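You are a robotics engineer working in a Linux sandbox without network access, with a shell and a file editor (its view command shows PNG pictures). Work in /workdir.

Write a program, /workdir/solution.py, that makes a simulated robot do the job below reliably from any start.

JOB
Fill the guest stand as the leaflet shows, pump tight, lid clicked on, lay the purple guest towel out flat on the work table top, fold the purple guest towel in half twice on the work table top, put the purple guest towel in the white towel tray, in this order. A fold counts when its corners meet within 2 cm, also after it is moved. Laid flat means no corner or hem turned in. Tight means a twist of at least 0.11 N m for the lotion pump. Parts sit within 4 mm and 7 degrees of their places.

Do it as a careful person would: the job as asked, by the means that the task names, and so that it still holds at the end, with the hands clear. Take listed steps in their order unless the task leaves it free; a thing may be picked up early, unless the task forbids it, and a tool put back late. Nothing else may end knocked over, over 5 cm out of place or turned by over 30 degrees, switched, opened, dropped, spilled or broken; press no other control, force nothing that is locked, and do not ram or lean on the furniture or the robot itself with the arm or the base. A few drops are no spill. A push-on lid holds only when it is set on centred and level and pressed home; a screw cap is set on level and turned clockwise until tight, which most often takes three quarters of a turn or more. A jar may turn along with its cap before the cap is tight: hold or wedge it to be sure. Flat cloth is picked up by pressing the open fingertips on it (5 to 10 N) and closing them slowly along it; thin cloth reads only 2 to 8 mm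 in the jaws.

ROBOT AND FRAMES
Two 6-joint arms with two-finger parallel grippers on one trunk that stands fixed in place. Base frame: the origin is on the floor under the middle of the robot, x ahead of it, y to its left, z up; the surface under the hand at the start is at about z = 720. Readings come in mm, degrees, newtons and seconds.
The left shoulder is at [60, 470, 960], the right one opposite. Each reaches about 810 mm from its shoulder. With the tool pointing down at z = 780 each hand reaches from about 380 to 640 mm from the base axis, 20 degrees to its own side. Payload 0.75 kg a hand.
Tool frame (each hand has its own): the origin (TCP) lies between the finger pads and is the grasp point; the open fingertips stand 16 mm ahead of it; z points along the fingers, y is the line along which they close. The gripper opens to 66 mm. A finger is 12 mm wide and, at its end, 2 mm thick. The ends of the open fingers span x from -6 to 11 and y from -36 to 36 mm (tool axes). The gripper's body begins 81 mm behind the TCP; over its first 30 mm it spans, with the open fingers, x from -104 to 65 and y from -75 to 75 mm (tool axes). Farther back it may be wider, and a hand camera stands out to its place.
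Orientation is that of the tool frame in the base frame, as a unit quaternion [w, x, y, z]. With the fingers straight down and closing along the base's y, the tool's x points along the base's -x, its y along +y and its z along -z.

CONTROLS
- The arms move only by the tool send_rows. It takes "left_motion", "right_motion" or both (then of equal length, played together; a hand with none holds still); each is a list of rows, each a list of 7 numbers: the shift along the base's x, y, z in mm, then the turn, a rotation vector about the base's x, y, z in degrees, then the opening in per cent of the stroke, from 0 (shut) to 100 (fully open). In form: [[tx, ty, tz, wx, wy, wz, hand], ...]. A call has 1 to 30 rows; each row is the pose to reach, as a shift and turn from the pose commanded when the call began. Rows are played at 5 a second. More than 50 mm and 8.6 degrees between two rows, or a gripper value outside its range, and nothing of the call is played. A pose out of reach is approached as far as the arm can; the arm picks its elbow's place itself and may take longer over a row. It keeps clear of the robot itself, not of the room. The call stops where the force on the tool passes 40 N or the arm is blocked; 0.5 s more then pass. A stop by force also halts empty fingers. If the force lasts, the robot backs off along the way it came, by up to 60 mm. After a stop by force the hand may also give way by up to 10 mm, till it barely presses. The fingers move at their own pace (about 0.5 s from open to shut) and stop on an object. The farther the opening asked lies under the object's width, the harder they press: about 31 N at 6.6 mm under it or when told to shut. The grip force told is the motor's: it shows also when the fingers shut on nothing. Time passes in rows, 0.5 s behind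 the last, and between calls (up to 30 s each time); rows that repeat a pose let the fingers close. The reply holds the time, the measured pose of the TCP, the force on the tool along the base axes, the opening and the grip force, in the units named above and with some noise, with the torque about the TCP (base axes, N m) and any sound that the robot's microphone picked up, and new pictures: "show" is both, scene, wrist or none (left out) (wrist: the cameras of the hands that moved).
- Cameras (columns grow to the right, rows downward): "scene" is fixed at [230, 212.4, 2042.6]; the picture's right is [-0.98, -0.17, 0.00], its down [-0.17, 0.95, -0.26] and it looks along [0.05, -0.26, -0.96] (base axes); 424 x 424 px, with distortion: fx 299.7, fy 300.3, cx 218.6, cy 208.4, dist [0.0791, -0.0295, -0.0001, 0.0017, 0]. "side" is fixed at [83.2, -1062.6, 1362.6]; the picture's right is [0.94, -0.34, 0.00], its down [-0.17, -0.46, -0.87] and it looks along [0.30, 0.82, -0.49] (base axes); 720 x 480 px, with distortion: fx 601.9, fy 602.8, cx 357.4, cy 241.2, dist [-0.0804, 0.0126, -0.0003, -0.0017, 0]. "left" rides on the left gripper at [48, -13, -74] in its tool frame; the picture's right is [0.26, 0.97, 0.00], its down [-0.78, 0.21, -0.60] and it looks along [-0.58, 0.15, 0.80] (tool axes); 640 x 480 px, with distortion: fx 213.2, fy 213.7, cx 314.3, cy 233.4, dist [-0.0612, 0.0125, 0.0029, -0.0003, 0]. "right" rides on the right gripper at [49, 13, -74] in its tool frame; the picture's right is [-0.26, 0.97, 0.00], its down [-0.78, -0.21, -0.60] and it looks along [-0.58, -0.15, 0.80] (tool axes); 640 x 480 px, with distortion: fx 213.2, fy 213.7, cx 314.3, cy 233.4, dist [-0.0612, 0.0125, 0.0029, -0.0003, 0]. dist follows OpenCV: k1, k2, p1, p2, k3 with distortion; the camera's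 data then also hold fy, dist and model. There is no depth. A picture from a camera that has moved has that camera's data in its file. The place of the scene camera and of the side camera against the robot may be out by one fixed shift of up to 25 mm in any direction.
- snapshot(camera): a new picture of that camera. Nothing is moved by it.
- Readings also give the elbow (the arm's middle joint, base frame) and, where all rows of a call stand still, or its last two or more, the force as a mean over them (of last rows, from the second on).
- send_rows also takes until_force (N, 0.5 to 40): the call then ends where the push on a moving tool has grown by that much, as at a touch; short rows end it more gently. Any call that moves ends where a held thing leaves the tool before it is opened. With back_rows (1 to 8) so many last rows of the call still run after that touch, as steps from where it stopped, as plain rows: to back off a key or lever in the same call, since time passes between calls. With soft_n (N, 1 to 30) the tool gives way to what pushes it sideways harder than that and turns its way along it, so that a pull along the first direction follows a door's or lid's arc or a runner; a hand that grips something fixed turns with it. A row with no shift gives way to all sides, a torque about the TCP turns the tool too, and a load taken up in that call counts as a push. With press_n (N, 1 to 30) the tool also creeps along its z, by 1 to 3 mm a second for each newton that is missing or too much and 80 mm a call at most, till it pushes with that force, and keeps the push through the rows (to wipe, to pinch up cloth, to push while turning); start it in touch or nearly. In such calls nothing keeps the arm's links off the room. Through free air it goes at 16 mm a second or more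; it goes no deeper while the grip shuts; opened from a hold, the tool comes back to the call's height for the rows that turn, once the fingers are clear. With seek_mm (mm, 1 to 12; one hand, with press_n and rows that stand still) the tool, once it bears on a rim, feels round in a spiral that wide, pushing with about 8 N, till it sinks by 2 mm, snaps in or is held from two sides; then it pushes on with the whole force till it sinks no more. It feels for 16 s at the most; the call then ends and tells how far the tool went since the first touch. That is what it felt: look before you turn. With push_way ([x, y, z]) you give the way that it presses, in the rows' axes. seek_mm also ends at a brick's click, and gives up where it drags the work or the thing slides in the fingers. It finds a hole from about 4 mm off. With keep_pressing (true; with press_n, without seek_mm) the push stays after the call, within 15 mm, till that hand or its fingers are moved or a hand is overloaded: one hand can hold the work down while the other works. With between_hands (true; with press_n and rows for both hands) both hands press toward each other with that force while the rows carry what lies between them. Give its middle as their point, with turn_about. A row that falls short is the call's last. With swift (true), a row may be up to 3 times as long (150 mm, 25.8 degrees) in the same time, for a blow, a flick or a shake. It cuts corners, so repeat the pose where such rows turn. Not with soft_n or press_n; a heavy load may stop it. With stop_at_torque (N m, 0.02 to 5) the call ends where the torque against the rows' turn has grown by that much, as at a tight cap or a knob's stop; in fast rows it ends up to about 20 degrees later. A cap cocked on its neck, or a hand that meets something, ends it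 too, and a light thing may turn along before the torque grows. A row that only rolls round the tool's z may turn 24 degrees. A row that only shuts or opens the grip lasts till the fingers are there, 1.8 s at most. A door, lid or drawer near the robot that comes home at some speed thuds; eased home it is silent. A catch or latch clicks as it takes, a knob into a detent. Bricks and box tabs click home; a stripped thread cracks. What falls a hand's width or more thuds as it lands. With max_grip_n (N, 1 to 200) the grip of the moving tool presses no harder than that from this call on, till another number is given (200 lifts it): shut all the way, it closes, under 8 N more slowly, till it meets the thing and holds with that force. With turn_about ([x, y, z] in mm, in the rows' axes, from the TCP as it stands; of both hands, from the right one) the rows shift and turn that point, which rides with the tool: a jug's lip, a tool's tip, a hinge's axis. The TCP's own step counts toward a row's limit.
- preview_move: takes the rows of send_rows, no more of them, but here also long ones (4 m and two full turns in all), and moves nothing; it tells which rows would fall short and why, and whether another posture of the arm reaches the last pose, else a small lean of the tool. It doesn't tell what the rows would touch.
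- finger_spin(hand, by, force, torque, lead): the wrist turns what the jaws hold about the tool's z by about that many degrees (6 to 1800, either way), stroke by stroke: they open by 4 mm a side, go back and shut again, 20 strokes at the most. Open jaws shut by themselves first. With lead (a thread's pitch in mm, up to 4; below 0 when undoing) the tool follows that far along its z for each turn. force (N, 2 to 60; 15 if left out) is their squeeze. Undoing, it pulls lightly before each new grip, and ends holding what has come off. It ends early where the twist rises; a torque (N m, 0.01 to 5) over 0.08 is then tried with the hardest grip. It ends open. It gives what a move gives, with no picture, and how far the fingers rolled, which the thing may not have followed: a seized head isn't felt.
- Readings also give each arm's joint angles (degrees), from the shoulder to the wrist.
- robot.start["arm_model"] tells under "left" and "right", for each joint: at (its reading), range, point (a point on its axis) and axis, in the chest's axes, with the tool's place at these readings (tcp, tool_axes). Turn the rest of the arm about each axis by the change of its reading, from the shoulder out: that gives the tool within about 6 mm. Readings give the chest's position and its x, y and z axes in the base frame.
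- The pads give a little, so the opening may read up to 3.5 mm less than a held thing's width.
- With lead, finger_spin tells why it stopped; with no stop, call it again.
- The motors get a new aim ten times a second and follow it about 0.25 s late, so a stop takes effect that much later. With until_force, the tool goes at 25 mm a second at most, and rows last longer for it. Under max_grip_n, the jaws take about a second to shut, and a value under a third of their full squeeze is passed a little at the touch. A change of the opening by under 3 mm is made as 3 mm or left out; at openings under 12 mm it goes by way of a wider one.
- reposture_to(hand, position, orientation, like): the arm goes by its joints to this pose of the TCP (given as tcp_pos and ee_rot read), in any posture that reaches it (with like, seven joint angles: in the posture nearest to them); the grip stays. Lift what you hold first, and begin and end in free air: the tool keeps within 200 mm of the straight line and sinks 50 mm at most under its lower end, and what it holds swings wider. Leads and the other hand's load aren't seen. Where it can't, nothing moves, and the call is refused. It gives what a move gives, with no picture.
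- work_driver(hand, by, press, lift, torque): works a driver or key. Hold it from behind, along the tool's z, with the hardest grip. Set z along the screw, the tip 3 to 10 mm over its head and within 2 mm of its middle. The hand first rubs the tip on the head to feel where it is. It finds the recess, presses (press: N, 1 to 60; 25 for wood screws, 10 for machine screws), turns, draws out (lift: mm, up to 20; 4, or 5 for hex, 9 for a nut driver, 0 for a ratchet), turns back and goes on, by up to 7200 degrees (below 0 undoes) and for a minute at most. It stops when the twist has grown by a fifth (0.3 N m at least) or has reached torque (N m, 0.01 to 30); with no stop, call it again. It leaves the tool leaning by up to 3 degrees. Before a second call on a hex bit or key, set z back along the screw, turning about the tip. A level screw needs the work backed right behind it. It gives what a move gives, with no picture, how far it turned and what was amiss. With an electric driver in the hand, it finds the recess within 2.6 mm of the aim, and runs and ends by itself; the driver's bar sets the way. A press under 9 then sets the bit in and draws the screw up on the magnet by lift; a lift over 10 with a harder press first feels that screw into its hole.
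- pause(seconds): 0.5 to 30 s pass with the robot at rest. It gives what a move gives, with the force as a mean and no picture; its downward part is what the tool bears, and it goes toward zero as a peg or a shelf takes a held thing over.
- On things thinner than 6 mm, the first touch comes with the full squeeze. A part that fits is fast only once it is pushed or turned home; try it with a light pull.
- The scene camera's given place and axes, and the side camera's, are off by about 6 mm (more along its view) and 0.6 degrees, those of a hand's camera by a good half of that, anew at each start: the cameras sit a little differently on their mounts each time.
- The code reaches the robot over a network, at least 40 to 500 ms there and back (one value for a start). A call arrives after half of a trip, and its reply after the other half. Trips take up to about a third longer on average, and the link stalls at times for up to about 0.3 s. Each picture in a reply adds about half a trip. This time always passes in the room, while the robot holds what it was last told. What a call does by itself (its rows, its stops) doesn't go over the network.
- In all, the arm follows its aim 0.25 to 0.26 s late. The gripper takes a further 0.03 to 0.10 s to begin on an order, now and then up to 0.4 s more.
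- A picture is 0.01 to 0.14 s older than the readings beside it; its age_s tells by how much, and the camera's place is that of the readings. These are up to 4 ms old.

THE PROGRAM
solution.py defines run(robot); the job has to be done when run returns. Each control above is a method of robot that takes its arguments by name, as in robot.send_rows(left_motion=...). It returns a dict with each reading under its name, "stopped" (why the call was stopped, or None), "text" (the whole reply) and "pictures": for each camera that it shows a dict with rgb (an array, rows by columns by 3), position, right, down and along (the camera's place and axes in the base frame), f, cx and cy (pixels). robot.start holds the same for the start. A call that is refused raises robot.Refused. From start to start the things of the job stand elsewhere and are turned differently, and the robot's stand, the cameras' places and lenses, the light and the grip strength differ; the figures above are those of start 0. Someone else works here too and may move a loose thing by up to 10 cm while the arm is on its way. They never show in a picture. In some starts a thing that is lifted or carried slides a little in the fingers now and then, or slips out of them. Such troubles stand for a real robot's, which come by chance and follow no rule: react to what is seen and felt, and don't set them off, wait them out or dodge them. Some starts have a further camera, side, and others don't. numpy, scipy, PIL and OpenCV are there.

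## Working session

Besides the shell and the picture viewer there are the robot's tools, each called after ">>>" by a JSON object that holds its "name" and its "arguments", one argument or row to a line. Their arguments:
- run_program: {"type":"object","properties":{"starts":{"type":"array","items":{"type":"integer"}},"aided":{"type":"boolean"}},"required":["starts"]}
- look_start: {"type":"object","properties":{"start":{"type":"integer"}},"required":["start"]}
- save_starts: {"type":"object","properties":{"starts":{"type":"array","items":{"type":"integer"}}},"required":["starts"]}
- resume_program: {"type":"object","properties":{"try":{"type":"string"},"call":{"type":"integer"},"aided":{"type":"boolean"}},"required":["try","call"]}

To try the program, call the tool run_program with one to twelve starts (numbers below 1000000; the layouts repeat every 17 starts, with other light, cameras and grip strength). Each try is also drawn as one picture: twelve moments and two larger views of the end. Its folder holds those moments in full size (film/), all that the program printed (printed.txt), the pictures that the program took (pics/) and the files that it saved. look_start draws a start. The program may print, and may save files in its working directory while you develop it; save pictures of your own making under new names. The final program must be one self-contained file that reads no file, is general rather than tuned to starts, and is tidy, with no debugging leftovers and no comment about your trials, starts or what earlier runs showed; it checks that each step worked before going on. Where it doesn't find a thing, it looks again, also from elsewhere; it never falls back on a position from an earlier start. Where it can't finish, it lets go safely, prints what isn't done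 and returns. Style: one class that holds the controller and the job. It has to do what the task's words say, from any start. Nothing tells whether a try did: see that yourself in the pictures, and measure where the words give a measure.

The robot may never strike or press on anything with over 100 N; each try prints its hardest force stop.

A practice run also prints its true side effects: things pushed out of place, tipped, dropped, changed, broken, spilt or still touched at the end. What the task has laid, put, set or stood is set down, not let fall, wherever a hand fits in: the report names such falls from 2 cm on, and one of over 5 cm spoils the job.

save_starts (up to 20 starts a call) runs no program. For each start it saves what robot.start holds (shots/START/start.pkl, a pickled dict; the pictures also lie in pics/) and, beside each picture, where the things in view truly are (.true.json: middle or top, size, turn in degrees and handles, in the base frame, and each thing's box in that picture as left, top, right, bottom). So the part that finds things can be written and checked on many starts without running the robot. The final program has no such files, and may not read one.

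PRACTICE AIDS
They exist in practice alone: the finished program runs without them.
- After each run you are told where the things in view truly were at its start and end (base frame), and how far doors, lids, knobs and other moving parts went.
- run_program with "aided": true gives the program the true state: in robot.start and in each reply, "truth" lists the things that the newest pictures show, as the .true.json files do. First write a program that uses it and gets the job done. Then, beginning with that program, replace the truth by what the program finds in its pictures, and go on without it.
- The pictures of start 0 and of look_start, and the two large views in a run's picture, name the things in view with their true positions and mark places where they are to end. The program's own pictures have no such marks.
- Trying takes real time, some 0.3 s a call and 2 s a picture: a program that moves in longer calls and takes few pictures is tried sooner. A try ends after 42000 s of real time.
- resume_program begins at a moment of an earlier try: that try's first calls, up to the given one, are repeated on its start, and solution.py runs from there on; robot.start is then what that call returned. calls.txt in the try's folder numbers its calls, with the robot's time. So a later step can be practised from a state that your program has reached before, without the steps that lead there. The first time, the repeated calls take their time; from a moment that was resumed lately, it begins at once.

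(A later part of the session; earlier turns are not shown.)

```bash
cd /workdir/dev && head -c 29000 job_towel.py
```

```text
    # ------------------------------------------------------------ seeing and taking cloth

    def stand_by(self, hand):
        goal = tool_at([330, 360 * SIDE[hand], TABLE + 260], tool_axes())
        if np.linalg.norm(offset(goal, self.pose(hand))) > 20:
            self.travel(hand, goal, STROKE)

    def free_band(self, depth=SHORT):
        """Where the towel's near edge belongs, and the right and left ends of the free table behind it."""
        near = max(PEDESTAL[0] + 74, self.top_of('blue tray')[:, 0].min() - 10)
        tops = [np.r_[self.top_of('blue tray', 8), self.top_of('stand', 8)], self.top_of('white tray', 8)]
        right, left = (top[(top[:, 0] > near - 15) & (top[:, 0] < near + depth + 35), 1] for top in tops)
        return near, right.max(initial=-400), left.min(initial=400)

    def towel_place(self):
        """The middle of the towel's near edge when it lies flat between the trays, with room for a finger on its left."""
        near, right, left = self.free_band()
        spare = left - right - LONG
        return np.array([near, right + LONG / 2 + np.clip(spare - 48, min(18, spare / 2), 45)])

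    def see_towel(self, hand, point, level=TABLE + 3):
        """The towel's outline and corners, from as many views as it takes to see all of it."""
        self.stand_by(OTHER[hand])
        views, spot = [], np.array(point[:2])
        for heading in (0, 0, 25, -25, 50):
            views.append(self.look_down(hand, np.clip(spot, [270, -400], [600, 400]), 350, heading * -SIDE[hand]))
            outline, unsure = towel_outline(views, level)
            if len(outline) > 100 and not unsure.any():
                break
            if len(outline) > 100:
                spot = outline[np.argmax(sum(np.roll(unsure, k) * (40 - abs(k)) for k in range(-39, 40)))] - [10, 0]
            else:
                spot = point[:2] + turn([0, 0, 100 * len(views)])[:2, 0] * 130
        if len(outline) < 100:
            raise Trouble('the towel was not found')
        show_corners(outline, corners_of(outline, unsure)); peek(self, self.robot, 'seen')
        return outline, corners_of(outline, unsure)

    def see_corner(self, hand, point, within):
        """The corner that the hand's camera shows nearest to point, or None."""
        corners = [c for c in corners_of(*towel_outline([self.look(hand)])) if np.linalg.norm(c.point - point) < within]
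        return min(corners, key=lambda c: np.linalg.norm(c.point - point), default=None)

    def see_edge(self, point, outward, level):
        """From above it, the towel's edge near point that faces outward: its middle and which way it faces."""
        for height, ahead in ((150, 0), (190, 40), (190, -40)):
            spot = np.r_[point + ahead * outward, TABLE + height]
            self.travel('left', self.aloft('left', spot, angle_of(outward) - 90), STROKE, show=True)
            seen = towel_outline([self.look('left')], level)
            edge = edge_of(*seen, point, outward, 40)
            if edge:
                return middle_of(*seen, *edge), edge[1]
        raise Trouble("the towel's edge was not found")

    def cloth_grasp(self, hand, point, heading, leeway, opening=40, points=(), room=5):
        """The pose with both fingertips down on point that closes about across heading; None if there is none."""
        bearing, options = self.bearing(hand, point), []
        points = np.concatenate([self.obstacles(), self.top_of('blue tray', 8.0), np.reshape(points, (-1, 3))])
        points[points[:, 0] <= PEDESTAL[0]] += [12, 0, 12]
        if point[0] < self.free_band()[0] - 35:
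            return None
        for way in heading + np.arange(-180, 180, 15):
            off, outward = abs(wrap(way - heading, 180)), abs(wrap(way - bearing))
            cost = off / leeway + outward / 90 + 1.5 * (abs(wrap(way - heading)) > 90)
            options += [(cost + abs(lean) / 15, way, lean) for lean in range(-24, 41, 4) if off <= 3 * leeway and outward < 150]
        for _, way, lean in sorted(options):
            pose = tool_at(np.r_[point[:2], TABLE + 3], tool_axes(way, lean))
            if self.reach(hand, apply(pose, [0, 0, -200])) < 610 and room_between(hand_boxes(hand, opening), lifted(pose, 5), points) > room \
                    and all(self.room_in_joints(hand, lifted(pose, up)) > 3 for up in (-10, 70)):
                return pose
        return None

    def corner_grasp(self, hand, corner, toward, points=()):
        """A grasp for a corner: on the hem that leads toward a point if it lies clean, else round its tip, else farther along."""
        along, across = sorted(corner.edges, key=lambda edge: edge @ (corner.point - toward))
        across = unit(across - across @ along * along)
        options = [(inset * along + 12 * across, along, 10 + inset / 8) for inset in (INSET, 35, 60, 85)]
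        options.insert(1, (17 * corner.inward, corner.inward, 25))
        for shift, way, leeway in options[int(abs(corner.angle - 90) > 20 or corner.flaw > 7):]:
            grasp = self.cloth_grasp(hand, corner.point + shift, angle_of(way), leeway, points=points)
            if grasp is not None:
                return grasp
        return None

    def aloft(self, hand, point, heading):
        """The pose with the fingertips at point that leans away from the shoulder as little as its reach allows."""
        out = turn([0, 0, self.bearing(hand, point)])
        for lean in range(0, 90, 4):
            pose = tool_at(point, turn(-lean * out[:, 1]) @ tool_axes(heading))
            if self.room_in_joints(hand, pose) > 6:
                break
        return pose

    def reach(self, hand, point):
        return np.linalg.norm(point[..., :2] - self.arm[hand]['points'][0][:2], axis=-1)

    def tips(self, hand):
        return apply(self.pose(hand), TIP)

    def span(self):
        return np.linalg.norm(self.tips('left') - self.tips('right'))

    def pinch(self, hand, grasp, opening, force, rise=12.0):
        """Press the open fingertips on the cloth, close them along it and lift; gives the thickness held."""
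        self.move(hand, self.way_round(hand, self.pose(hand), lifted(grasp, rise + 35)) + [lifted(grasp, rise + 2)], opening, speed=80)
        self.settle(hand, lifted(grasp, rise), 3.0, 2)
        aim = self.pressing(hand, grasp[:3, 3] + [0, 0, 2], force)
        self.move(hand, frame(aim, grasp[:3, :3]), speed=20, touch=True, show=True)
        say('  pressed', hand, round(heading_of(grasp)), round(np.degrees(np.arccos(-grasp[2, 2]))), self.tips(hand) - apply(grasp, TIP), self.reply[hand + '_force'])
        self.grip({hand: 0}, int(opening / 4.4))
        self.move(hand, lifted(self.pose(hand), 20), speed=40, show=True)
        say('  closed', self.gap(hand))
        return self.gap(hand)

    def take_corner(self, hand, corner, toward):
        """Pinch up a corner, by sight; gives how far from it the grasp lies."""
        for force in (10, 13, 16):
            other = hand_points(OTHER[hand], self.pose(OTHER[hand]))
            grasp = self.corner_grasp(hand, corner, toward, other)
            if grasp is None:
                break
            self.travel(hand, lifted(grasp, 75), STROKE, show=True)
            corner = self.see_corner(hand, corner.point, 45)
            grasp = corner and self.corner_grasp(hand, corner, toward, other)
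            if grasp is None:
                break
            if self.pinch(hand, grasp, 40, force) > THIN:
                return np.linalg.norm(apply(grasp, TIP)[:2] - corner.point)
        raise Trouble('a corner of the towel could not be taken')

    def lead(self, stops, headings, opening=None, **options):
        """Move fingertips through stops (x, y, height over the table); unless they are to open, they must keep the cloth."""
        for first in (0, -1):
            paths = {hand: [self.aloft(hand, np.add(stop, [0, 0, TABLE]), headings[hand]) for stop in stops[hand][first:]] for hand in stops}
            stopped = self.glide(paths, opening and dict.fromkeys(stops, opening), **{'speed': 80, **options})
            if not opening and min(map(self.gap, stops)) < THIN:
                raise Trouble('the towel slipped')
            if not stopped:
                return
        raise Trouble(f'an arm was stopped: {stopped}')

    def release(self, points, headings, way, opening, sweep=((33, 8),)):
        """Open the fingers at points while they go on this way, so that they drag nothing back.

        The sweep (ahead, up) then strokes the hem out."""
        def stops(*steps):
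            return {hand: [point + np.r_[ahead * way, rise] for ahead, rise in steps] for hand, point in points.items()}

        self.lead(stops((opening / 2 - 4, 0)), headings, opening, speed=20)
        self.lead(stops(*sweep, (sweep[-1][0], 80)), headings, opening, speed=50, show=True)

    def put_down(self):
        """Lower whatever cloth the hands hold onto the table, and let go of it."""
        shut, near = [hand for hand in HANDS if self.opening[hand] == 0], self.towel_place()
        high = {hand: np.r_[np.clip(self.tips(hand)[:2] - near, [50, -140], [120, 140]) + near, TABLE + 30]
                for hand in shut if self.gap(hand) > THIN and self.tips(hand)[2] > TABLE + 50}
        if high:
            self.glide({hand: self.aloft(hand, high[hand], self.heading(hand)) for hand in high}, speed=60)
        for hand in shut:
            self.grip({hand: 45})
            self.move(hand, lifted(self.pose(hand), 80))

    # ------------------------------------------------------------ laying the towel out

    def hands_for(self, ends):
        """Which hand best takes which of two corners, and how far from them both the grasps lie; None if there is no way."""
        options = [(np.inf, None)]
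        for left, right in (pair for pair in (ends, ends[::-1]) if pair[0].point[1] > pair[1].point[1] - 40):
            first = self.corner_grasp('left', left, right.point)
            if first is not None:
                taken = np.concatenate([hand_points('left', lifted(first, up)) for up in (-60, 0, 40)]) - [0, 15, 0]
                second = self.corner_grasp('right', right, left.point, taken)
                if second is not None:
                    miss = np.linalg.norm(apply(first, TIP)[:2] - left.point) + np.linalg.norm(apply(second, TIP)[:2] - right.point)
                    options.append((miss + (right.point[1] - left.point[1]) / 100, {'left': left, 'right': right}))
        return min(options, key=lambda option: option[0])

    def take_pair(self, pair):
        """Pinch up a corner with each hand; gives how far from them both the grasps lie."""
        waiting = np.clip(pair['right'].point - [0, 70], [300, -400], [520, -250])
        self.travel('right', self.aloft('right', np.r_[waiting, TABLE + 230], 50))
        return sum(self.take_corner(hand, pair[hand], pair[OTHER[hand]].point) for hand in HANDS)

    def spread(self):
        """With the towel in both hands: lift it, pull it taut and draw it down onto the table, toward the robot.

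        Each hand faces along the hem about as it did when it took it, so that no corner is twisted. Gives the length
        of cloth between the hands."""
        def both(*stops):
            return {hand: [np.r_[near + [ahead, SIDE[hand] * width / 2], height] for ahead, width, height in stops] for hand in HANDS}

        near, span, headings, lifts = self.towel_place(), np.clip(self.span() - 50, 215, 280), {}, {}
        for hand in HANDS:
            away = abs(wrap(self.heading(hand) - angle_of(self.tips(OTHER[hand]) - self.tips(hand)))) > 100
            headings[hand], bearing = SIDE[hand] * (50 if away else -50), self.bearing(hand, self.tips(hand))
            halfway = (bearing + wrap(self.heading(hand) - bearing) + headings[hand]) / 2
            lifts[hand] = [lifted(self.pose(hand), 60), self.aloft(hand, self.tips(hand) + [0, SIDE[hand] * max(0, 130 - self.span() / 2), 130], halfway)]
        self.glide(lifts)
        self.lead(both((160, span, 340), (160, span + 10, 340)), headings, speed=100)
        for span in np.arange(span + 25, 385, 15):
            before = self.span()
            self.lead(both((160, span, 340)), headings, speed=40, touch=True)
            say('  span', round(span), round(self.span() - before, 1), self.gap('left'), self.gap('right'))
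            if self.span() - before < 9.8:
                break
        peek(self, self.robot, 'taut %s %.0f' % (list(headings.values()), self.span()))
        span = self.span() - 8
        hang, last = min(LONG - 25, SHORT * LONG / (span + 55)), min(span, LONG - 2 * INSET)
        headings = {hand: FACING[hand] if span > SHORT and headings[hand] * FACING[hand] > 0 else headings[hand] for hand in HANDS}
        self.lead(both((370, span, hang + 25)), headings)
        self.call('pause', seconds=1)
        self.lead(both((75, span, 50), (28, last, 12)), headings, show=True)
        self.release({hand: stops[0] for hand, stops in both((28, last, 12)).items()}, headings, np.array([-0.3, 0]), 30)
        return span

    def draw_out(self, corners):
        """Let the towel hang by the first corner that can be had, and draw it down across the table so that others show."""
        hand, corner = next(((hand, corner) for corner in corners for hand in HANDS[::-1]
                             if self.corner_grasp(hand, corner, corner.point) is not None), (None, None))
        if not hand:
            raise Trouble('no corner of the towel can be taken')
        near, side = self.towel_place(), SIDE[hand]
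        self.stand_by(OTHER[hand])
        self.take_corner(hand, corner, corner.point)
        self.move(hand, lifted(self.pose(hand), 100))
        stops = [np.r_[near + [ahead, side * across], height] for ahead, across, height in ((190, -130, 430), (90, 150, 12))]
        self.lead({hand: stops[:1]}, FACING, speed=100)
        self.call('pause', seconds=1.5)
        self.lead({hand: stops[1:]}, FACING)
        self.release({hand: stops[1]}, FACING, np.zeros(2), 36)

    def flatten(self):
        """Lay the towel out flat between the trays; gives its far corners.

        It takes a long hem to do so. Once that is found it is kept; after a short hem or a diagonal, one of the
        two corners is changed. The longer this takes, the more is left to chance."""
        def count(ends, points):
            return sum(any(np.linalg.norm(end.point - point) < 65 for point in points) for end in ends)

        def cost(ends):
            beyond, kept = np.linalg.norm(ends[0].point - ends[1].point) - LONG, count(ends, held)
            return sum(map(doubt_in, ends)) + max(beyond / 2, -beyond / 5) + keeping[kept] + \
                28 * (kept < 2 and not on_outline(outline, *ends)) + 25 * count(ends, missed) + chance.uniform(0, 8 * max(0, attempt - 4))

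        held, keeping, missed, chance = [], (0,), [], np.random.default_rng(0)
        for attempt in range(20):
            try:
                outline, corners = self.see_towel('right', self.towel_place() + [70, 0])
                far = self.far_corners(outline, corners)
                if far:
                    return far
                pair = self.best_pair([(cost(ends), ends) for ends in combinations(corners, 2)])
                if pair:
                    missed += [corner.point for corner in pair.values()]
                    length = self.take_pair(pair) + self.spread()
                    held, keeping = [self.tips(hand)[:2] for hand in HANDS], (0, 20, 0) if abs(length - LONG) < 38 else (30, 0, 30)
                    say('  length', length)
                else:
                    self.draw_out(sorted(corners, key=lambda corner: doubt_in(corner) + 25 * count([corner], missed)))
                    held = []
                missed = []
            except Trouble as trouble:
                print(trouble)
                self.put_down()
        raise Trouble('the towel would not lie flat')

    def best_pair(self, options):
        """Of (cost, two corners), the cheapest that can be taken, counting in how well; by hand, or None."""
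        least, best = np.inf, None
        for cost, ends in sorted(options, key=lambda option: option[0]):
            if cost + 8 < least and np.linalg.norm(ends[0].point - ends[1].point) > 170:
                miss, pair = self.hands_for(ends)
                if cost + miss / 4 < least:
                    least, best = cost + miss / 4, pair
        return best

    def far_corners(self, outline, corners):
        """The far corners, by hand, if the towel lies flat and crosswise with nothing turned in and can be taken there."""
        sides = rectangle_of(corners)
        if not sides or area_of(outline) < 0.96 * LONG * SHORT:
            return None
        far, lengths = sides
        say('  sides', lengths)
        if np.abs(lengths - [LONG, SHORT, LONG, SHORT]).max() > 20 or max(c.flaw for c in corners) > 8:
            return None
        for hand in HANDS:
            grasp = self.corner_grasp(hand, far[hand], far[OTHER[hand]].point)
            if grasp is None or np.linalg.norm(apply(grasp, TIP)[:2] - far[hand].point) > 25 or abs(wrap(heading_of(grasp) - FACING[hand])) > 30:
                return None
        return far

    # ------------------------------------------------------------ folding the towel and putting it away

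    def fold_lengthwise(self, far):
        """Bring the far corners onto the near ones, which makes a strip.

        The towel is first pulled taut. It folds like paper, so the hands keep square to its lower half."""
        def both(*stops):
            return {hand: [np.r_[middle + ahead * out + SIDE[hand] * span / 2 * left, height] for ahead, height in stops]
                    for hand in HANDS}, {hand: askew[hand] + angle_of(out) for hand in HANDS}

        self.take_pair(far)
        tips, span = [self.tips(hand)[:2] for hand in HANDS], self.span()
        left = unit(tips[0] - tips[1])
        out = np.array([left[1], -left[0]])
        askew = {hand: self.heading(hand) - angle_of(out) for hand in HANDS}
        middle = np.mean(tips, 0) - (SHORT - 28) * out
        middle += max(10.0, self.free_band()[0] + 12 + abs(left[0]) * LONG / 2 - middle[0]) * out
        self.lead(*both((SHORT - 28, 22), (SHORT - 75, 60), (SHORT - 105, 84)))
        self.lead(*both((SHORT - 125, 98)), speed=40, show=True)
        for stops in (((125, 96), (78, 70)), ((25, 18),)):
            ends = [self.see_near_corner(hand, middle + SIDE[hand] * LONG / 2 * left, out, SIDE[hand] * left) for hand in HANDS]
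            peek(self, self.robot, 'top %s' % np.round(ends).tolist())
            left = unit(ends[0] - ends[1])
            out, middle = np.array([left[1], -left[0]]), np.mean(ends, 0) - STAGGER * left
            points, headings = both(*stops)
            self.lead(points, headings, speed=60, show=True)
        peek(self, self.robot, 'down')
        self.release({hand: points[hand][-1] for hand in HANDS}, headings, -out, 32)

    def see_strip(self):
        """The middle of the towel's left end and which way that faces, if it lies folded once; else None."""
        outline = self.see_towel('right', self.towel_place() + [70, 0], TABLE + 9)[0]
        end, outward, size = box_of(outline, [0, 1])
        say('  strip', size, round(area_of(outline) / size.prod(), 2))
        if abs(size[0] - LONG - 5) > 22 or abs(size[1] - 2 * HALF_STRIP) > 14 or area_of(outline) < 0.85 * size.prod():
            return None
        return end, outward

    def see_near_corner(self, hand, point, out, aside):
        """Where the towel's near edge and its side meet, about at point; the corner itself may be curled."""
        seen = towel_outline([self.look(hand)])
        near = edge_of(*seen, point - 55 * aside, -out, 35)
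        side = near and edge_of(*seen, near[0] + 55 * (aside + out), aside, 30)
        if not side:
            raise Trouble("the towel's near corner was not seen")
        return (near[0] @ out) * out + (side[0] @ aside) * aside

    def end_grasp(self, end, outward, bite):
        """A grasp with one finger beyond the strip's end, as near to its middle as there is room, and its opening."""
        for beyond, aside, room in ((10, 0, 5), (6, 0, 1), (6, 15, 1), (6, -15, 1), (5, 0, -4), (5, 30, -4), (5, -30, -4)):
            point = end + (beyond - bite) / 2 * outward + aside * np.array([-outward[1], outward[0]])
            grasp = self.cloth_grasp('left', point, angle_of(outward) - 90, 1, bite + beyond, room=room)
            if grasp is not None:
                return grasp, bite + beyond
        raise Trouble("there is no room for a finger at the towel's end")

    def take_end(self, end, outward):
        """Pinch up both layers at the strip's end; gives the way along the strip and how the grasp lies off its middle."""
        for bite, force in ((BITE, 9), (BITE, 12), (BITE + 5, 14)):
            end, outward = self.see_edge(end, outward, TABLE + 6)
            grasp, opening = self.end_grasp(end, outward, bite)
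            if self.pinch('left', grasp, opening, force, 20) > 5:
                aside = apply(grasp, TIP)[:2] - end
                return -outward, aside - aside @ outward * outward
            self.move('left', lifted(grasp, 10), speed=40)
            self.grip({'left': 40}, 6)
            self.move('left', lifted(grasp, 60))
        raise Trouble('the folded towel could not be taken by its end')

    def fold_across(self, end, outward):
        """Bring the strip's left end onto its right end; gives the middle of the new fold and which way that faces.

        The strip is first drawn within easy reach. How high its end is lifted sets where it folds: a flap that
        is too short draws the lower half along, and is then lifted again, higher."""
        def along(*stops):
            return {'left': [np.r_[end + aside - back * way, height] for back, height in stops]}, {'left': angle_of(way) + 90}

        self.stand_by('right')
        way, aside = self.take_end(end, outward)
        say('NOTE aside', aside.round(), self.gap('left'))
        end = self.tips('left')[:2] - aside + (LONG - BITE) * way
        drag = max(0.0, min(-130, self.free_band(SHORT / 2)[2] - FOLDED - 35) - end[1])
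        end, height = end - drag * way, 122.0
        self.lead(*along((LONG - BITE - drag + 10, 60), (LONG - BITE - 5, 65), (245, height - 8), (175, height)), show=True)
        aside = aside + [SKEW, 0]
        for tries_left in range(4, -1, -1):
            end, way = self.see_end(end, way)
            height = self.tips('left')[2] - TABLE
            self.lead(*along((115, height - 35), (SPRING - 3, 26)), speed=60, show=True)
            end = end + (self.see_end(end, way)[0] - end) @ way * way
            short = (end - self.tips('left')[:2]) @ way - SPRING
            say('NOTE h', round(height), 'short', round(short)); peek(self, self.robot, 'down')
            if short < 4 or not tries_left:
                break
            height += 0.8 * short + 1
            self.lead(*along((115, height - 25), (175, height)), show=True)
        points, heading = along((SPRING + short, 26))
        self.release({'left': points['left'][0]}, heading, way, 42, ((19, 20), (45, 28)))
        self.call('pause', seconds=2)
        end, way = self.see_end(end, way, TABLE + 12)
        fold, outward = self.see_edge(end - FOLDED * way, -way, TABLE + 14)
        say('  folded', (end - fold) @ way); peek(self, self.robot, 'FOLDED')
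        if abs((end - fold) @ way - FOLDED) > 14:
            raise Trouble('the second fold came out crooked')
        return fold, outward

    def see_end(self, end, way, level=TABLE + 6):
        """The middle of the strip's right end and which way it faces, as the left hand sees it from where it is."""
        seen = towel_outline([self.look('left')], level)
        edge = edge_of(*seen, end, way, 45)
        if not edge:
            raise Trouble("the towel's end was not seen")
        return middle_of(*seen, *edge), edge[1]

    def fold_towel(self):
        """Lay the towel out and fold it twice; a strip from an earlier attempt is kept if it is still in shape."""
        strip = self.halved and self.see_strip()
        if not strip:
            far, self.halved = self.flatten(), True
            self.fold_lengthwise(far)
            strip = self.see_strip()
        if not strip:
            raise Trouble('the first fold came out crooked')
        self.fold = self.fold_across(*strip)

    def draw_into_tray(self, fold, outward):
        """Take the towel by its fold and draw it over the rim into the tray; hanging, its layers would part."""
        def along(*stops):
            return {'left': [np.r_[tray[:2, 3] + ahead * way, height] for ahead, height in stops
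                             if ahead > min(60, (fold - tray[:2, 3]) @ way)]}

        point = np.r_[fold - 10 * outward, TABLE + 5]
        point[2] += 3 if self.over('white tray', point, -28) else 30 * self.over('white tray', point, 25)
        if self.pinch('left', self.aloft('left', point, angle_of(outward) - 90), 46, 0, 35) < 5.5:
            raise Trouble('the folded towel could not be taken')
        self.look('left')
        tray = self.board('white tray')
        way = max((sign * tray[:2, k] for sign in (1, -1) for k in (0, 1)), key=lambda way: way @ (tray[:2, 3] - fold + 200 * outward))
        self.move('left', lifted(self.pose('left'), TABLE + 65 - self.tips('left')[2]))
        self.lead(along((-125, 70), (-30, 70), (50, 60), (74, 45), (64, 25)), {'left': angle_of(way) - 90}, speed=60, show=True)
        self.move('left', lifted(self.pose('left'), TABLE + 12 - self.tips('left')[2]), speed=20, touch=True)
        self.grip({'left': 46}, 10)
        self.move('left', lifted(self.pose('left'), 110), show=True)
        peek(self, self.robot, 'TRAY')

    def stow_towel(self):
        """Put the folded towel into the tray, and see that all of it lies there and is still folded."""
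        fold, outward = self.fold
        for _ in range(4):
            try:
                self.draw_into_tray(fold, outward)
            except Trouble as trouble:
                print(trouble)
                self.put_down()
            outward = turn([0, 0, self.heading('left')])[:2, 1]
            outline = self.see_towel('left', self.tips('left')[:2] - FOLDED / 2 * outward, TABLE + 16)[0]
            fold, outward, size = box_of(outline, outward)
            say('NOTE stowed', size, np.abs(apply(inverse(self.board('white tray')), np.c_[outline, 0 * outline[:, 0]])).max(0))
            if self.over('white tray', np.c_[outline, np.full(len(outline), TABLE)], -1).all():
                if np.abs(size - [FOLDED, 2 * HALF_STRIP]).max() > 22:
                    raise Trouble("the towel's layers have shifted")
                return
            fold, outward = self.see_edge(fold, outward, TABLE + 16)
        raise Trouble('the towel would not go into the tray')
```

```bash
cd /workdir/dev && head -c 29500 job_stand.py
```

```text
    # ------------------------------------------------------------ where the things are

    def where(self, name):
        """The middle of a thing's foot."""
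        board, point = self.stands[name]
        return apply(self.board(board), point)

    def note(self, name, point):
        board = 'stand' if self.over('stand', point) else 'blue tray'
        self.stands[name] = board, apply(inverse(self.board(board)), point)

    def over(self, board, points, margin=0.0):
        return (np.abs(apply(inverse(self.board(board)), points)[..., :2]) < np.add(BOARDS[board][:2], margin)).all(-1)

    def ground(self, points):
        """The height of what a thing would stand on at these points."""
        return TABLE + np.where(self.over('stand', points), STAND_TOP, np.where(self.over('blue tray', points), TRAY_FLOOR, 0))

    def cylinders(self, skip=()):
        """All that stands about, as upright cylinders (x, y, radius, foot, top)."""
        out = []
        for name in self.stands:
            if name not in skip and name != self.load:
                x, y, z = self.where(name)
                solids = FIXTURES.get(name) or THINGS[name].solids
                out += [(x, y, radius, z + foot, z + top) for radius, foot, top in solids]
        return out

    def load_mask(self, view):
        """Where the thing in the hand hides the room."""
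        mask = np.zeros_like(view.hidden)
        if self.load in THINGS and view.hand == 'right':
            for radius, foot, top in THINGS[self.load].solids:
                points = apply(self.in_hand, surface_of([(0, 0, radius + 1.5, foot, top)]))
                pixels = project(view.pic, self.mount['right'], points)
                cv2.fillConvexPoly(mask, cv2.convexHull(np.round(pixels).astype(np.int32)), 1)
        return mask

    def check(self, name, view, foot=None):
        """Fit a standing thing near foot, or near where it was; gives its foot and how well it fits."""
        foot = self.where(name) if foot is None else foot
        others = self.cylinders([name])
        pose, _, share = fit_round(THINGS[name], view, frame(foot), [4, 4, 0.6, 0.2, 0.2, 0.1], others, hidden=view.covered)
        return pose[:3, 3], share * (tint_share(THINGS[name], view, pose, others) > 0.25)

    def search(self, name, view, middle, span):
        """Search a view for a standing thing within span of middle; tells whether it was found."""
        steps = np.arange(-span, span, 3.0)
        feet = np.stack(np.meshgrid(middle[0] + steps, middle[1] + steps, TABLE), -1).reshape(-1, 3)
        feet[:, 2] = self.ground(feet) + PUMP_FOOT * (name == 'pump')
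        for x, y, radius, _, _ in self.cylinders([name, 'holder']):
            feet = feet[np.hypot(feet[:, 0] - x, feet[:, 1] - y) > radius + THINGS[name].solids[0][0] - 6]
        if name == 'pump':
            feet = feet[self.over('blue tray', feet, -10)]
        fits = [(score, *self.check(name, view, foot)) for score, foot in round_guesses(THINGS[name], view, feet, 5)]
        _, foot, share = max(fits, key=lambda fit: fit[2] + 0.5 * fit[0], default=(0, None, 0))
        if share > 0.45:
            self.note(name, foot)
        return share > 0.45

    def look_down(self, hand, point, height=270.0, heading=0.0):
        """Take a view from over point, or from as near to there as the arm reaches."""
        out = turn([0, 0, self.bearing(hand, point)])
        for lean, outward, back in ((-10, 0, 0), (0, 0, 30), (0, 10, 70), (0, 25, 130), (0, 35, 200)):
            axes = turn(-outward * out[:, 1]) @ tool_axes(heading, lean)
            goal = tool_at(np.r_[point[:2], TABLE + height] - back * out[:, 0], axes, self.mount[hand][:3, 3])
            goal[0, 3] = max(goal[0, 3], PEDESTAL[0] + 70)
            if self.room_in_joints(hand, goal) > 4:
                break
        self.travel(hand, goal, STROKE, show=True)
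        return self.look(hand)

    def views_of(self, hand, point, first=270):
        """Views of a place, from one side after another."""
        for x, y, height, heading in ((0, 0, first, 0), (-20, -40, 290, 30), (-20, 50, 290, -30), (50, 0, 340, 0), (0, 0, 230, 60)):
            yield self.look_down(hand, np.add(point[:2], [x, y]), height, heading)

    def locate_board(self, hand, name, point):
        self.known.discard(name)
        if not any(self.find_board(view, name) for view in self.views_of(hand, point)):
            raise Trouble(f'the {name} was not found')

    def locate(self, name, point, span=130, height=270):
        """Find a standing thing anew; gives the view that showed it."""
        self.stands.pop(name, None)
        for view in self.views_of('right', point, height):
            if self.search(name, view, point, span):
                return view
        raise Trouble(f'the {name} was not found')

    def survey(self):
        """Find the tray, the stand and all that is to go onto it."""
        view = self.look('right')
        for name, ahead in (('blue tray', 0), ('stand', 150)):
            if not self.find_board(view, name):
                self.locate_board('right', name, self.pose('right')[:2, 3] + [ahead, 0])
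        self.note('socket', apply(self.board('stand'), SOCKET * [1, 1, 0]))
        for board, names in (('stand', ['lid']), ('blue tray', ['mug', 'flask', 'soap', 'dish', 'pot', 'pump'])):
            view = self.look_down('right', self.board(board)[:3, 3])
            for name in [name for name in names if not self.search(name, view, self.board(board)[:3, 3], 130)]:
                self.locate(name, self.board(board)[:3, 3], 220)
        self.note('holder', self.where('pump') - [0, 0, PUMP_FOOT])

    # ------------------------------------------------------------ keeping clear

    def joints_at(self, hand, goal):
        """Like joints_for, but in the arm's usual posture whatever its present one."""
        bearing, side = self.bearing(hand, apply(goal, WRIST)), -SIDE[hand]
        return self.joints_for(hand, goal, np.array([side * bearing, 25, 80, 0, 70, side * wrap(bearing - heading_of(goal))]))

    def room_in_joints(self, hand, goal):
        """How far, in degrees, the joints stay from their limits with the tool at goal; negative if out of reach."""
        return self.joints_at(hand, goal)[1]

    def obstacles(self, skip=()):
        points = [[(PEDESTAL[0] - back, y, z) for y in range(-650, 650, 20)
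                   for back, z in ((0, PEDESTAL[1]), (0, PEDESTAL[1] - 25), (25, PEDESTAL[1]), (50, PEDESTAL[1]))]]
        if self.cylinders(skip):
            points.append(surface_of(self.cylinders(skip)))
        return np.concatenate(points + [self.top_of(board) for board in ('stand', 'white tray') if board in self.known])

    def top_of(self, board, step=20.0):
        """Points all over a board, at the height of its top or rim."""
        a, b, z = BOARDS[board]
        x, y = np.meshgrid(*[np.linspace(-half, half, int(2 + 2 * half / step)) for half in (a, b)])
        return apply(self.board(board), np.c_[x.ravel(), y.ravel(), np.full(x.size, z)])

    def room(self, hand, pose, opening, points, with_load=False):
        """The least distance of the hand, and of its load if asked, from the points."""
        points = points[np.linalg.norm(points - pose[:3, 3], axis=1) < 240]
        if not len(points):
            return 100.0
        room = room_between(hand_boxes(hand, opening), pose, points)
        if with_load and hand == 'right' and self.load:
            local = apply(inverse(pose @ self.in_hand), points)
            radius, length = BULK[self.load]
            beyond = np.c_[np.hypot(local[:, 0], local[:, 1]) - radius, -local[:, 2], local[:, 2] - length]
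            room = min(room, np.linalg.norm(beyond.clip(0), axis=1).min())
        return room

    def other_arm(self, hand):
        return arm_points(OTHER[hand], self.arm[OTHER[hand]], self.pose(OTHER[hand]))

    def travel(self, hand, goal, opening=None, **options):
        """Go up, across and down to goal, no higher than is needed to clear everything."""
        start, points = self.pose(hand), np.r_[self.obstacles(), self.other_arm(hand)]
        size, lowest, ways = max(self.gap(hand), opening or 0), min(start[2, 3], goal[2, 3]), []
        for height in np.arange(lowest, max(lowest + 1, 1060), 8.0):
            way = self.way_round(hand, *[lifted(pose, max(0, height - pose[2, 3])) for pose in (start, goal)])
            ways.append((min(min(self.room(hand, pose, size, points, True), pose[2, 3] - lowest + 12) for pose in way), way))
            if ways[-1][0] > 9:
                break
        stopped = self.move(hand, max(ways, key=lambda way: round(way[0]))[1] + [goal], opening, **options)
        if stopped:
            self.move(hand, lifted(self.pose(hand), 30), until_force=20)
            raise Trouble(f'the {hand} arm was stopped: {stopped}')

    def way_round(self, hand, start, goal):
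        """Poses from start, about where the hand is, to goal, along which the joints turn evenly and so stay in range."""
        first, last = (within_range(self.arm[hand], q) for q, _ in (self.joints_for(hand, start), self.joints_at(hand, goal)))
        return [self.pose(hand, q) for q in np.linspace(first, last, int(2 + np.abs((last - first) / [2, 2, 3, 6, 4, 9]).max()))]

    def roomiest(self, poses, opening, skip, rise=60.0):
        """Of (cost, pose) pairs for the right hand, the reachable pose with most room, at and above it."""
        points = self.obstacles(skip)
        rooms = [min(self.room('right', lifted(pose, up), opening, points) for up in (0, 15, 30)) for _, pose in poses]
        order = np.argsort([cost - min(room, 14) for room, (cost, _) in zip(rooms, poses)])
        for least, margin in ((min(4, max(rooms) - 2), 9), (0, 3)):
            for k in order:
                if rooms[k] > max(0, least) and all(self.room_in_joints('right', lifted(poses[k][1], up)) > margin for up in (-5, rise)):
                    return poses[k][1]
        raise Trouble('there is no room for the hand')

    # ------------------------------------------------------------ picking up and setting down

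    def lean_for(self, point):
        """How far the tool has to lean outward to reach point with ease, and to keep off the standing brush."""
        tall = self.obstacles()
        tall = tall[(tall[:, 2] > TABLE + 120) & (tall[:, 0] > PEDESTAL[0])]
        for lean in (0, 8, 16, 24):
            poses = [tool_at(point, tool_axes(heading, lean), PAD) for heading in range(10, 51, 10)]
            if self.room_in_joints('right', poses[0]) > 7 and max(self.room('right', pose, 40, tall) for pose in poses) > 13:
                return lean
        return 30

    def pick(self, name, goal, headings=HEADINGS):
        """Take a standing thing between the fingers and lift it a little, held so that it can be set down at goal."""
        thing = THINGS[name]
        (width, height), top = thing.grip, max(solid[2] for solid in thing.solids)
        opening = min(STROKE, max(width + 16, 36))
        for _ in range(5):
            foot = self.where(name)
            lean = max(self.lean_for(point + [0, 0, height]) for point in (foot, goal))
            grasp = self.roomiest([(abs(heading - headings[0]) / 30, tool_at(foot + [0, 0, height], tool_axes(heading, lean), PAD))
                                   for heading in headings], opening, [name] + ['holder'] * (name == 'pump'))
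            self.travel('right', lifted(grasp, top - height + 30), opening, show=True)
            for rise in (top - height + 8, 0):
                seen, share = self.check(name, self.look('right'))
                if share < 0.4 or np.linalg.norm(seen - foot) > 8:
                    break
                self.note(name, seen)
                grasp = tool_at(np.r_[seen[:2], foot[2] + height], grasp[:3, :3], PAD)
                if rise:
                    self.move('right', lifted(grasp, rise), speed=60, show=True)
            else:
                self.settle('right', lifted(grasp, top - height + 8), 1.5)
                self.move('right', grasp, speed=40, until_force=12)
                if self.pose('right')[2, 3] < grasp[2, 3] + 4.5 and self.close_on(name, grasp):
                    return
                self.grip({'right': opening})
            self.move('right', lifted(self.pose('right'), top - height + 10))
            self.locate(name, foot)
        raise Trouble(f'the {name} could not be picked up')

    def close_on(self, name, grasp):
        width = THINGS[name].grip[0]
        self.settle('right', grasp, 1.5, 2)
        self.grip({'right': max(0.0, width - 12)}, 5)
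        if abs(self.gap('right') + 1.5 - width) > 4:
            return False
        self.in_hand = inverse(self.pose('right')) @ frame(self.where(name))
        self.in_hand[1, 3] *= 0.3
        self.load, self.taken_at, self.as_taken = name, self.pose('right'), self.in_hand
        return True

    def holds(self):
        return self.gap('right') > self.opening['right'] + 5

    def see_load(self, view):
        """Measure how the load lies in the fingers, also if it has slid or tipped; tells whether it was seen there."""
        thing, tool = THINGS[self.load], self.pose('right')
        if not self.holds():
            return False
        pose, pads = tool @ self.in_hand, apply(tool, PAD)
        lever = np.eye(6)
        lever[:3, 3:] = np.radians(np.cross(np.eye(3), pose[:3, 3] - pads)).T
        mix = lever @ np.kron(np.eye(2), tool[:3, :3]) * [1.5, 0.8, 1.5, 1.0, 2.0, 0.2]
        fits = [fit_round(thing, view, pose, mix @ mix.T * (0.05 if self.load == 'brush' else 1))]
        for slides, tips in (((4, 8, 13, -4), (0,)), ((0, 5, 10), (-7, 7, -14, 14, -22, 22))):
            if max(fit[2] for fit in fits) < 0.62:
                fits += [fit_round(thing, view, nudged(pose, lever @ np.r_[0, 0, -slide, tip * tool[:3, 1]]), mix @ mix.T)
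                         for slide in slides for tip in tips]
        pose, _, share = max(fits, key=lambda fit: fit[2] + 0.06 * (fit is fits[0]))
        say('    load', len(fits), round(share, 2), (inverse(tool) @ pose)[:3, 3], turn_of(pose[:3, :3])[:2])
        if share > 0.4 and self.load == 'pump':
            x, y, z = pose[:3, 3]
            tip, _, seen = fit_round(TUBE, view, pose, [1.5, 1.5, 0.1, 0.1, 0.1, 0.1], [(x, y, 13.3, z + 33, z + 47.5)], (5, 3, 2))
            say('    tip', round(seen, 2), tip[:3, 3] - pose[:3, 3])
            if seen > 0.6:
                swing = np.degrees(np.cross(tip[:3, 3] - pose[:3, 3], pose[:3, 2]) / 45)
                pose = frame(tip[:3, 3], turn(swing) @ pose[:3, :3])
        if share > 0.4:
            self.in_hand = inverse(tool) @ pose
        return share > 0.4

    def holding(self, foot, heading):
        """The tool pose in which the load stands upright with its foot at foot."""
        axes = tool_axes(heading)
        up = axes @ self.in_hand[:3, 2]
        tilt = np.cross(up, [0, 0, 1])
        return tool_at(foot, turn(unit(tilt) * np.degrees(np.arccos(min(1.0, up[2])))) @ axes, self.in_hand[:3, 3])

    def load_foot(self):
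        return (self.pose('right') @ self.in_hand)[:3, 3]

    def align(self, target, heading, within, under=None):
        """Bring the load's foot to target(), by sight; under is the thing that it is to go onto."""
        for _ in range(6):
            view = self.look('right')
            if not self.see_load(view):
                raise Trouble(f'the {self.load} slipped')
            if under:
                foot, share = self.check(under, view)
                say('    under', round(share, 2), foot - self.where(under))
                if share > 0.3 and np.linalg.norm(foot - self.where(under)) < 3:
                    self.note(under, np.r_[foot[:2], self.where(under)[2]])
            goal, miss = self.holding(target(), heading), self.load_foot() - target()
            if self.room('right', goal, self.gap('right'), self.obstacles([under])) < -2 or self.room_in_joints('right', goal) < 0:
                raise Trouble(f'the {self.load} has tipped in the fingers')
            if np.hypot(*miss[:2]) < within and abs(miss[2]) < 2 and np.abs(offset(goal, self.pose('right'))[3:]).max() < 1:
                break
            if self.move('right', nudged(goal, np.r_[miss * 0.15, 0, 0, 0]), speed=40, show=True):
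                raise Trouble(f'the {self.load} could not be brought over its place')
        say('  aligned', _, miss)

    def carry(self, target, rise, skip=(), headings=HEADINGS):
        """Carry the load until its foot hovers by rise over target; gives the hand's heading."""
        poses = [(abs(heading) / 30, self.holding(target, heading)) for heading in headings]
        best = self.roomiest(poses, min(STROKE, self.gap('right') + 14), skip, rise + 25)
        self.travel('right', lifted(best, rise), speed=100, show=True)
        return next(heading for heading, (_, pose) in zip(headings, poses) if pose is best)

    def lower(self, foot, heading):
        """Lower the load toward foot, with the soft arm as a spring; gives how far above it the load has stayed."""
        self.move('right', self.holding(foot, heading), speed=25, touch=True)
        return self.load_foot()[2] - foot[2]

    def hook(self, rim, heading, side):
        """Tip the load, lower its near side past a rim, draw it against that, which centres it, and level it.

        side is 1 for a cap that goes over the rim and -1 for a foot that goes into it."""
        out, left = turn([0, 0, self.bearing('right', rim)])[:, :2].T

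        def pose(shift, rise, force, tilt):
            foot = self.pressing('right', rim + side * shift * out + [0, 0, rise], force)
            return tool_at(foot, turn(-tilt * left) @ self.holding(foot, heading)[:3, :3], self.in_hand[:3, 3])

        self.move('right', [pose(-4, 7, 0, 8), pose(-4, -1, 1, 8)], speed=25, touch=True)
        self.move('right', pose(2.5, -2, 1.5, 8), speed=15, touch=True)
        self.move('right', pose(1.5, -5.5, 2.5, -1), speed=10, touch=True, show=True)
        self.see_load(self.look('right'))

    def insert(self, place, depth, heading, within=0.7, under=None, force=2.5, probe=1.5, straight=8):
        """Lower the load onto place(), which lies by depth under the rim that it has to pass.

        The camera tells distance poorly, so further tries lie by probe nearer and farther;
        after so many straight tries the load is hooked in."""
        for count, shift in enumerate((0, -1, 1, 0, -2, 2, -1, 1)[:straight + 4]):
            def seat(rise=0.0):
                return place() + (count < straight) * shift * probe * turn([0, 0, heading])[:, 0] + [0, 0, rise]

            if count < straight:
                self.align(lambda: seat(depth + 4), heading, within, under)
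                self.lower(seat(max(-2, depth - 8)), heading)
            else:
                self.align(lambda: seat(depth + 7), heading, 1.2)
                self.hook(seat(depth), heading, -1)
            say('  lowered', self.load_foot()[2] - seat(depth - 8)[2], self.load_foot() - seat(), self.reply['right_force'])
            if self.load_foot()[2] < seat(depth - 3.5)[2]:
                self.lower(self.pressing('right', seat(), force), heading)
                say('  seated', self.load_foot() - seat(), self.reply['right_force'])
                if self.load_foot()[2] < seat(min(5, depth / 2))[2]:
                    return
            self.move('right', lifted(self.pose('right'), seat(depth + 7)[2] - self.load_foot()[2]), speed=40, show=True)
        raise Trouble(f'the {self.load} would not go into its place')

    def let_go(self):
        """Open the fingers and draw the hand up clear of the load."""
        name, top = self.load, BULK[self.load][1]
        self.move('right', self.pose('right'))
        self.note(name, self.load_foot())
        self.load = None
        self.grip({'right': min(STROKE, self.gap('right') + 14)}, 4)
        tips = apply(self.pose('right'), TIP)[2]
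        self.move('right', lifted(self.pose('right'), self.where(name)[2] + top + 15 - tips), speed=70, show=True)

    # ------------------------------------------------------------ filling the stand

    def place_of(self, name):
        """Where the foot of a thing belongs."""
        well, height = PLACES[name]
        return apply(self.board('stand'), [*WELLS[well][:2], STAND_TOP - WELL_DEPTH + height])

    def seat(self, name):
        """Stand a thing in its well."""
        self.pick(name, self.place_of(name))
        heading = self.carry(self.place_of(name), WELL_DEPTH + 12)
        self.insert(lambda: self.place_of(name), WELL_DEPTH, heading, straight={'dish': 0, 'pot': 4}.get(name, 2))
        self.empty.discard(name)
        self.let_go()
        self.confirm(name)

    def confirm(self, name):
        """See that a thing which has just been let go stands in its place."""
        place = self.place_of(name)
        foot, share = self.check(name, self.look('right'), place)
        say('check', name, foot - place, round(share, 2), rel(self.robot, name))
        if share > 0.4 and np.linalg.norm(foot - place) < 2.5:
            return self.note(name, (foot + place) / 2)
        foot, share = self.check(name, self.look_down('right', place - [40, 0, 0], 240), self.place_of(name))
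        say('check again', foot - self.place_of(name), round(share, 2))
        if (share < 0.3 or np.linalg.norm(foot - self.place_of(name)) > 5) and name not in ('soap', 'lid'):
            raise Trouble(f'the {name} is not in its place')
        self.note(name, self.place_of(name))

    def spare_spot(self, name, grasp=None):
        """A free spot of the tray for a thing, out of the way of the hand at grasp; the far right is filled first."""
        (radius, top), others = BULK[name], self.cylinders([name])
        spots = np.array([(x, y, TRAY_FLOOR) for x in range(-20, 73 - int(radius), 3) for y in range(-72, 73, 3)])

        def room_at(p):
            gaps = [np.hypot(p[0] - x, p[1] - y) - r - radius for x, y, r, _, _ in others]
            if grasp is not None and min(gaps) > 0:
                gaps.append(self.room('right', grasp, 22, surface_of([(p[0], p[1], radius, p[2], p[2] + top)])))
            return min(*gaps, 9)

        places = apply(self.board('blue tray'), spots)
        return places[np.argmax([room_at(p) for p in places] + spots @ [0.04, -0.004, 0])]

    def set_aside(self, spot):
        """Set the load down on spot as it was when it was taken; if it has tipped since, that levels it."""
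        self.in_hand = self.as_taken
        heading = self.carry(spot, 16)
        self.settle('right', self.holding(spot + [0, 0, 8], heading), 2, 2)
        self.lower(self.pressing('right', spot, 3), heading)
        self.let_go()

    def put_back(self):
        """Return a load that cannot stand by itself to where it was taken from."""
        self.travel('right', lifted(self.taken_at, 50), speed=100)
        self.settle('right', lifted(self.taken_at, 50))
        self.move('right', self.taken_at, speed=40, until_force=12)
        self.load = None
        self.grip({'right': self.gap('right') + 14})
        self.move('right', lifted(self.pose('right'), 50), speed=70)

    def park(self, name, grasp=None):
        """Set a thing aside on the tray, out of the way of the hand at grasp."""
        spot = self.spare_spot(name, grasp)
        self.pick(name, spot)
        self.set_aside(spot)

    def lay_soap(self):
        self.pick('soap', self.place_of('soap'))
        heading = self.carry(self.place_of('soap'), 22, ['dish'])
        self.insert(lambda: self.place_of('soap'), 8, heading, 1.2)
        self.let_go()
        self.confirm('soap')

    def close_pot(self):
        """Set the lid on the pot and press it until it clicks."""
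        self.pick('lid', self.place_of('lid'))

        def rim(rise=0.0):
            return self.where('pot') + [0, 0, BULK['pot'][1] + rise]

        heading, self.heard = self.carry(rim(), 14, ['pot']), ''
        for force in (14, 18, 22, 26):
            self.align(lambda: rim(7), heading, 1.2)
            self.hook(rim(), heading, 1)
            say('  lowered', self.load_foot()[2] - rim(-8)[2], self.load_foot() - rim(), self.heard)
            if 'snap' not in self.heard:
                self.call('send_rows', right_motion=[[0.0] * 6 + [self.opening['right'] * 100 / STROKE]] * 5, press_n=force, seek_mm=6)
                say('  lid', force, self.load_foot() - rim(), self.heard)
            if 'snap' not in self.heard and self.load_foot()[2] < rim(-4)[2]:
                self.bear_down(heading, force + 6)
                say('  lid', force + 6, self.load_foot() - rim(), self.heard)
            if 'snap' in self.heard:
                self.let_go()
                return self.confirm('lid')
            self.move('right', lifted(self.pose('right'), 30), speed=40, show=True)
        raise Trouble('the lid would not click on')

    def heading(self, hand='right'):
        return heading_of(self.pose(hand))

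    def bearing(self, hand, point):
        """The direction of a point from the hand's shoulder."""
        out = point[:2] - self.arm[hand]['points'][0][:2]
        return np.degrees(np.arctan2(out[1], out[0]))

    def pressing(self, hand, point, force):
        """Where to aim so that the arm presses straight down on point with about that force; it is softer at long reach."""
        stiffness = 0.8 * (490 / np.clip(self.reach(hand, point), 390, 620)) ** 2.2
        return point - force / stiffness * (turn([0, 0, self.bearing(hand, point)]) @ [0.47, 0, 1])

    def set_pump(self):
        """Take the pump from its holder, hang it into the flask and start its thread."""
        view = self.locate('pump', self.where('pump'), 110, 210)
        self.note('holder', self.where('pump') - [0, 0, PUMP_FOOT])
        nozzle = wrap(BEARINGS[nozzle_votes(view, self.where('pump')).argmax()], 180)
        self.pick('pump', self.place_of('pump'), [nozzle + side for side in (30, 15, 0, -20)])
        self.move('right', lifted(self.pose('right'), 56), speed=40)

        def neck(rise=0.0):
            return self.where('flask') + [0, 0, PUMP_LOOSE + rise]

        heading = self.carry(neck(), 50, ['flask'], [self.bearing('right', neck()) + 155])
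        self.insert(lambda: neck(12), 64 - PUMP_LOOSE, heading, 0.7, 'flask', 0)
        for _ in range(3):
            self.align(lambda: neck(9), heading, 0.9, 'flask')
            if self.lower(neck(-2), heading) < 4.8:
                break
        self.bear_down(heading, 6)
        self.twist(heading, 310)
        self.in_hand = inverse(self.pose('right')) @ frame(neck(-2.0))
        self.let_go()

    def see_pump(self):
        """Measure the pump on the flask; gives the votes for where its nozzle points."""
        view = self.look('right')
        foot, share = self.check('flask', view)
        if share > 0.3 and np.linalg.norm(foot - self.place_of('flask')) < 2.5:
            self.note('flask', np.r_[foot[:2], self.place_of('flask')[2]])
        say('  flask seen', round(share, 2))
        guess = np.r_[self.where('flask')[:2], self.where('pump')[2]]
        pose, _, share = fit_round(THINGS['pump'], view, frame(guess), [0.5, 0.5, 2, 0.3, 0.3, 0.1])
        say('  pump seen', round(share, 2), pose[:3, 3] - self.place_of('flask'), rel(self.robot, 'pump'), rel(self.robot, 'flask'))
        height = np.clip(pose[2, 3] - self.where('flask')[2], PLACES['pump'][1], PUMP_LOOSE)
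        self.note('pump', self.where('flask') + [0, 0, height] if share > 0.5 else guess)
        return nozzle_votes(view, self.where('pump'))

    def take_head(self, highest):
        """Grip the pump's head, clear of the nozzle, with the fingertips on its collar; gives the hand's heading and the nozzle's."""
        def grasp(rise):
            return tool_at(self.where('pump') + [0, 0, COLLAR + rise], tool_axes(heading), PAD)

        votes = self.see_pump()
        for _ in range(6):
            nozzle = BEARINGS[votes.argmax()]
            heading = highest - max(0.0, (highest - nozzle + 24) % 180 - 48)
            self.move('right', self.way_round('right', self.pose('right'), grasp(28)), 44, speed=80, show=True)
            votes = votes + self.see_pump()
            if abs(wrap(BEARINGS[votes.argmax()] - heading, 180)) > 33:
                continue
            self.move('right', grasp(1.5), 36, speed=40)
            if self.pose('right')[2, 3] < grasp(7)[2, 3]:
                self.settle('right', grasp(1.5), 1.2, 2)
                self.grip({'right': 0}, 5)
                say('  head', self.gap('right'), apply(self.pose('right'), PAD) - self.place_of('flask'), BEARINGS[votes.argmax()])
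                if abs(self.gap('right') - 15.5) < 3:
                    self.load, self.in_hand = 'pump', inverse(self.pose('right')) @ frame(self.where('pump'))
                    self.in_hand[1, 3] = 0
                    return heading, BEARINGS[votes.argmax()]
                self.note('pump', self.where('pump') + [0, 0, 2.5 * np.sign(self.gap('right') - 15.5)])
                self.grip({'right': 36})
            self.move('right', lifted(self.pose('right'), 28), speed=60, show=True)
            votes = self.see_pump()
        raise Trouble('the pump could not be gripped')

    def bear_down(self, heading, force):
        """Press the load down with about that force, without pushing it aside."""
        foot = np.r_[self.where(PLACES[self.load][0])[:2], self.load_foot()[2]]
        pads, aim = apply(self.holding(foot, heading)
```

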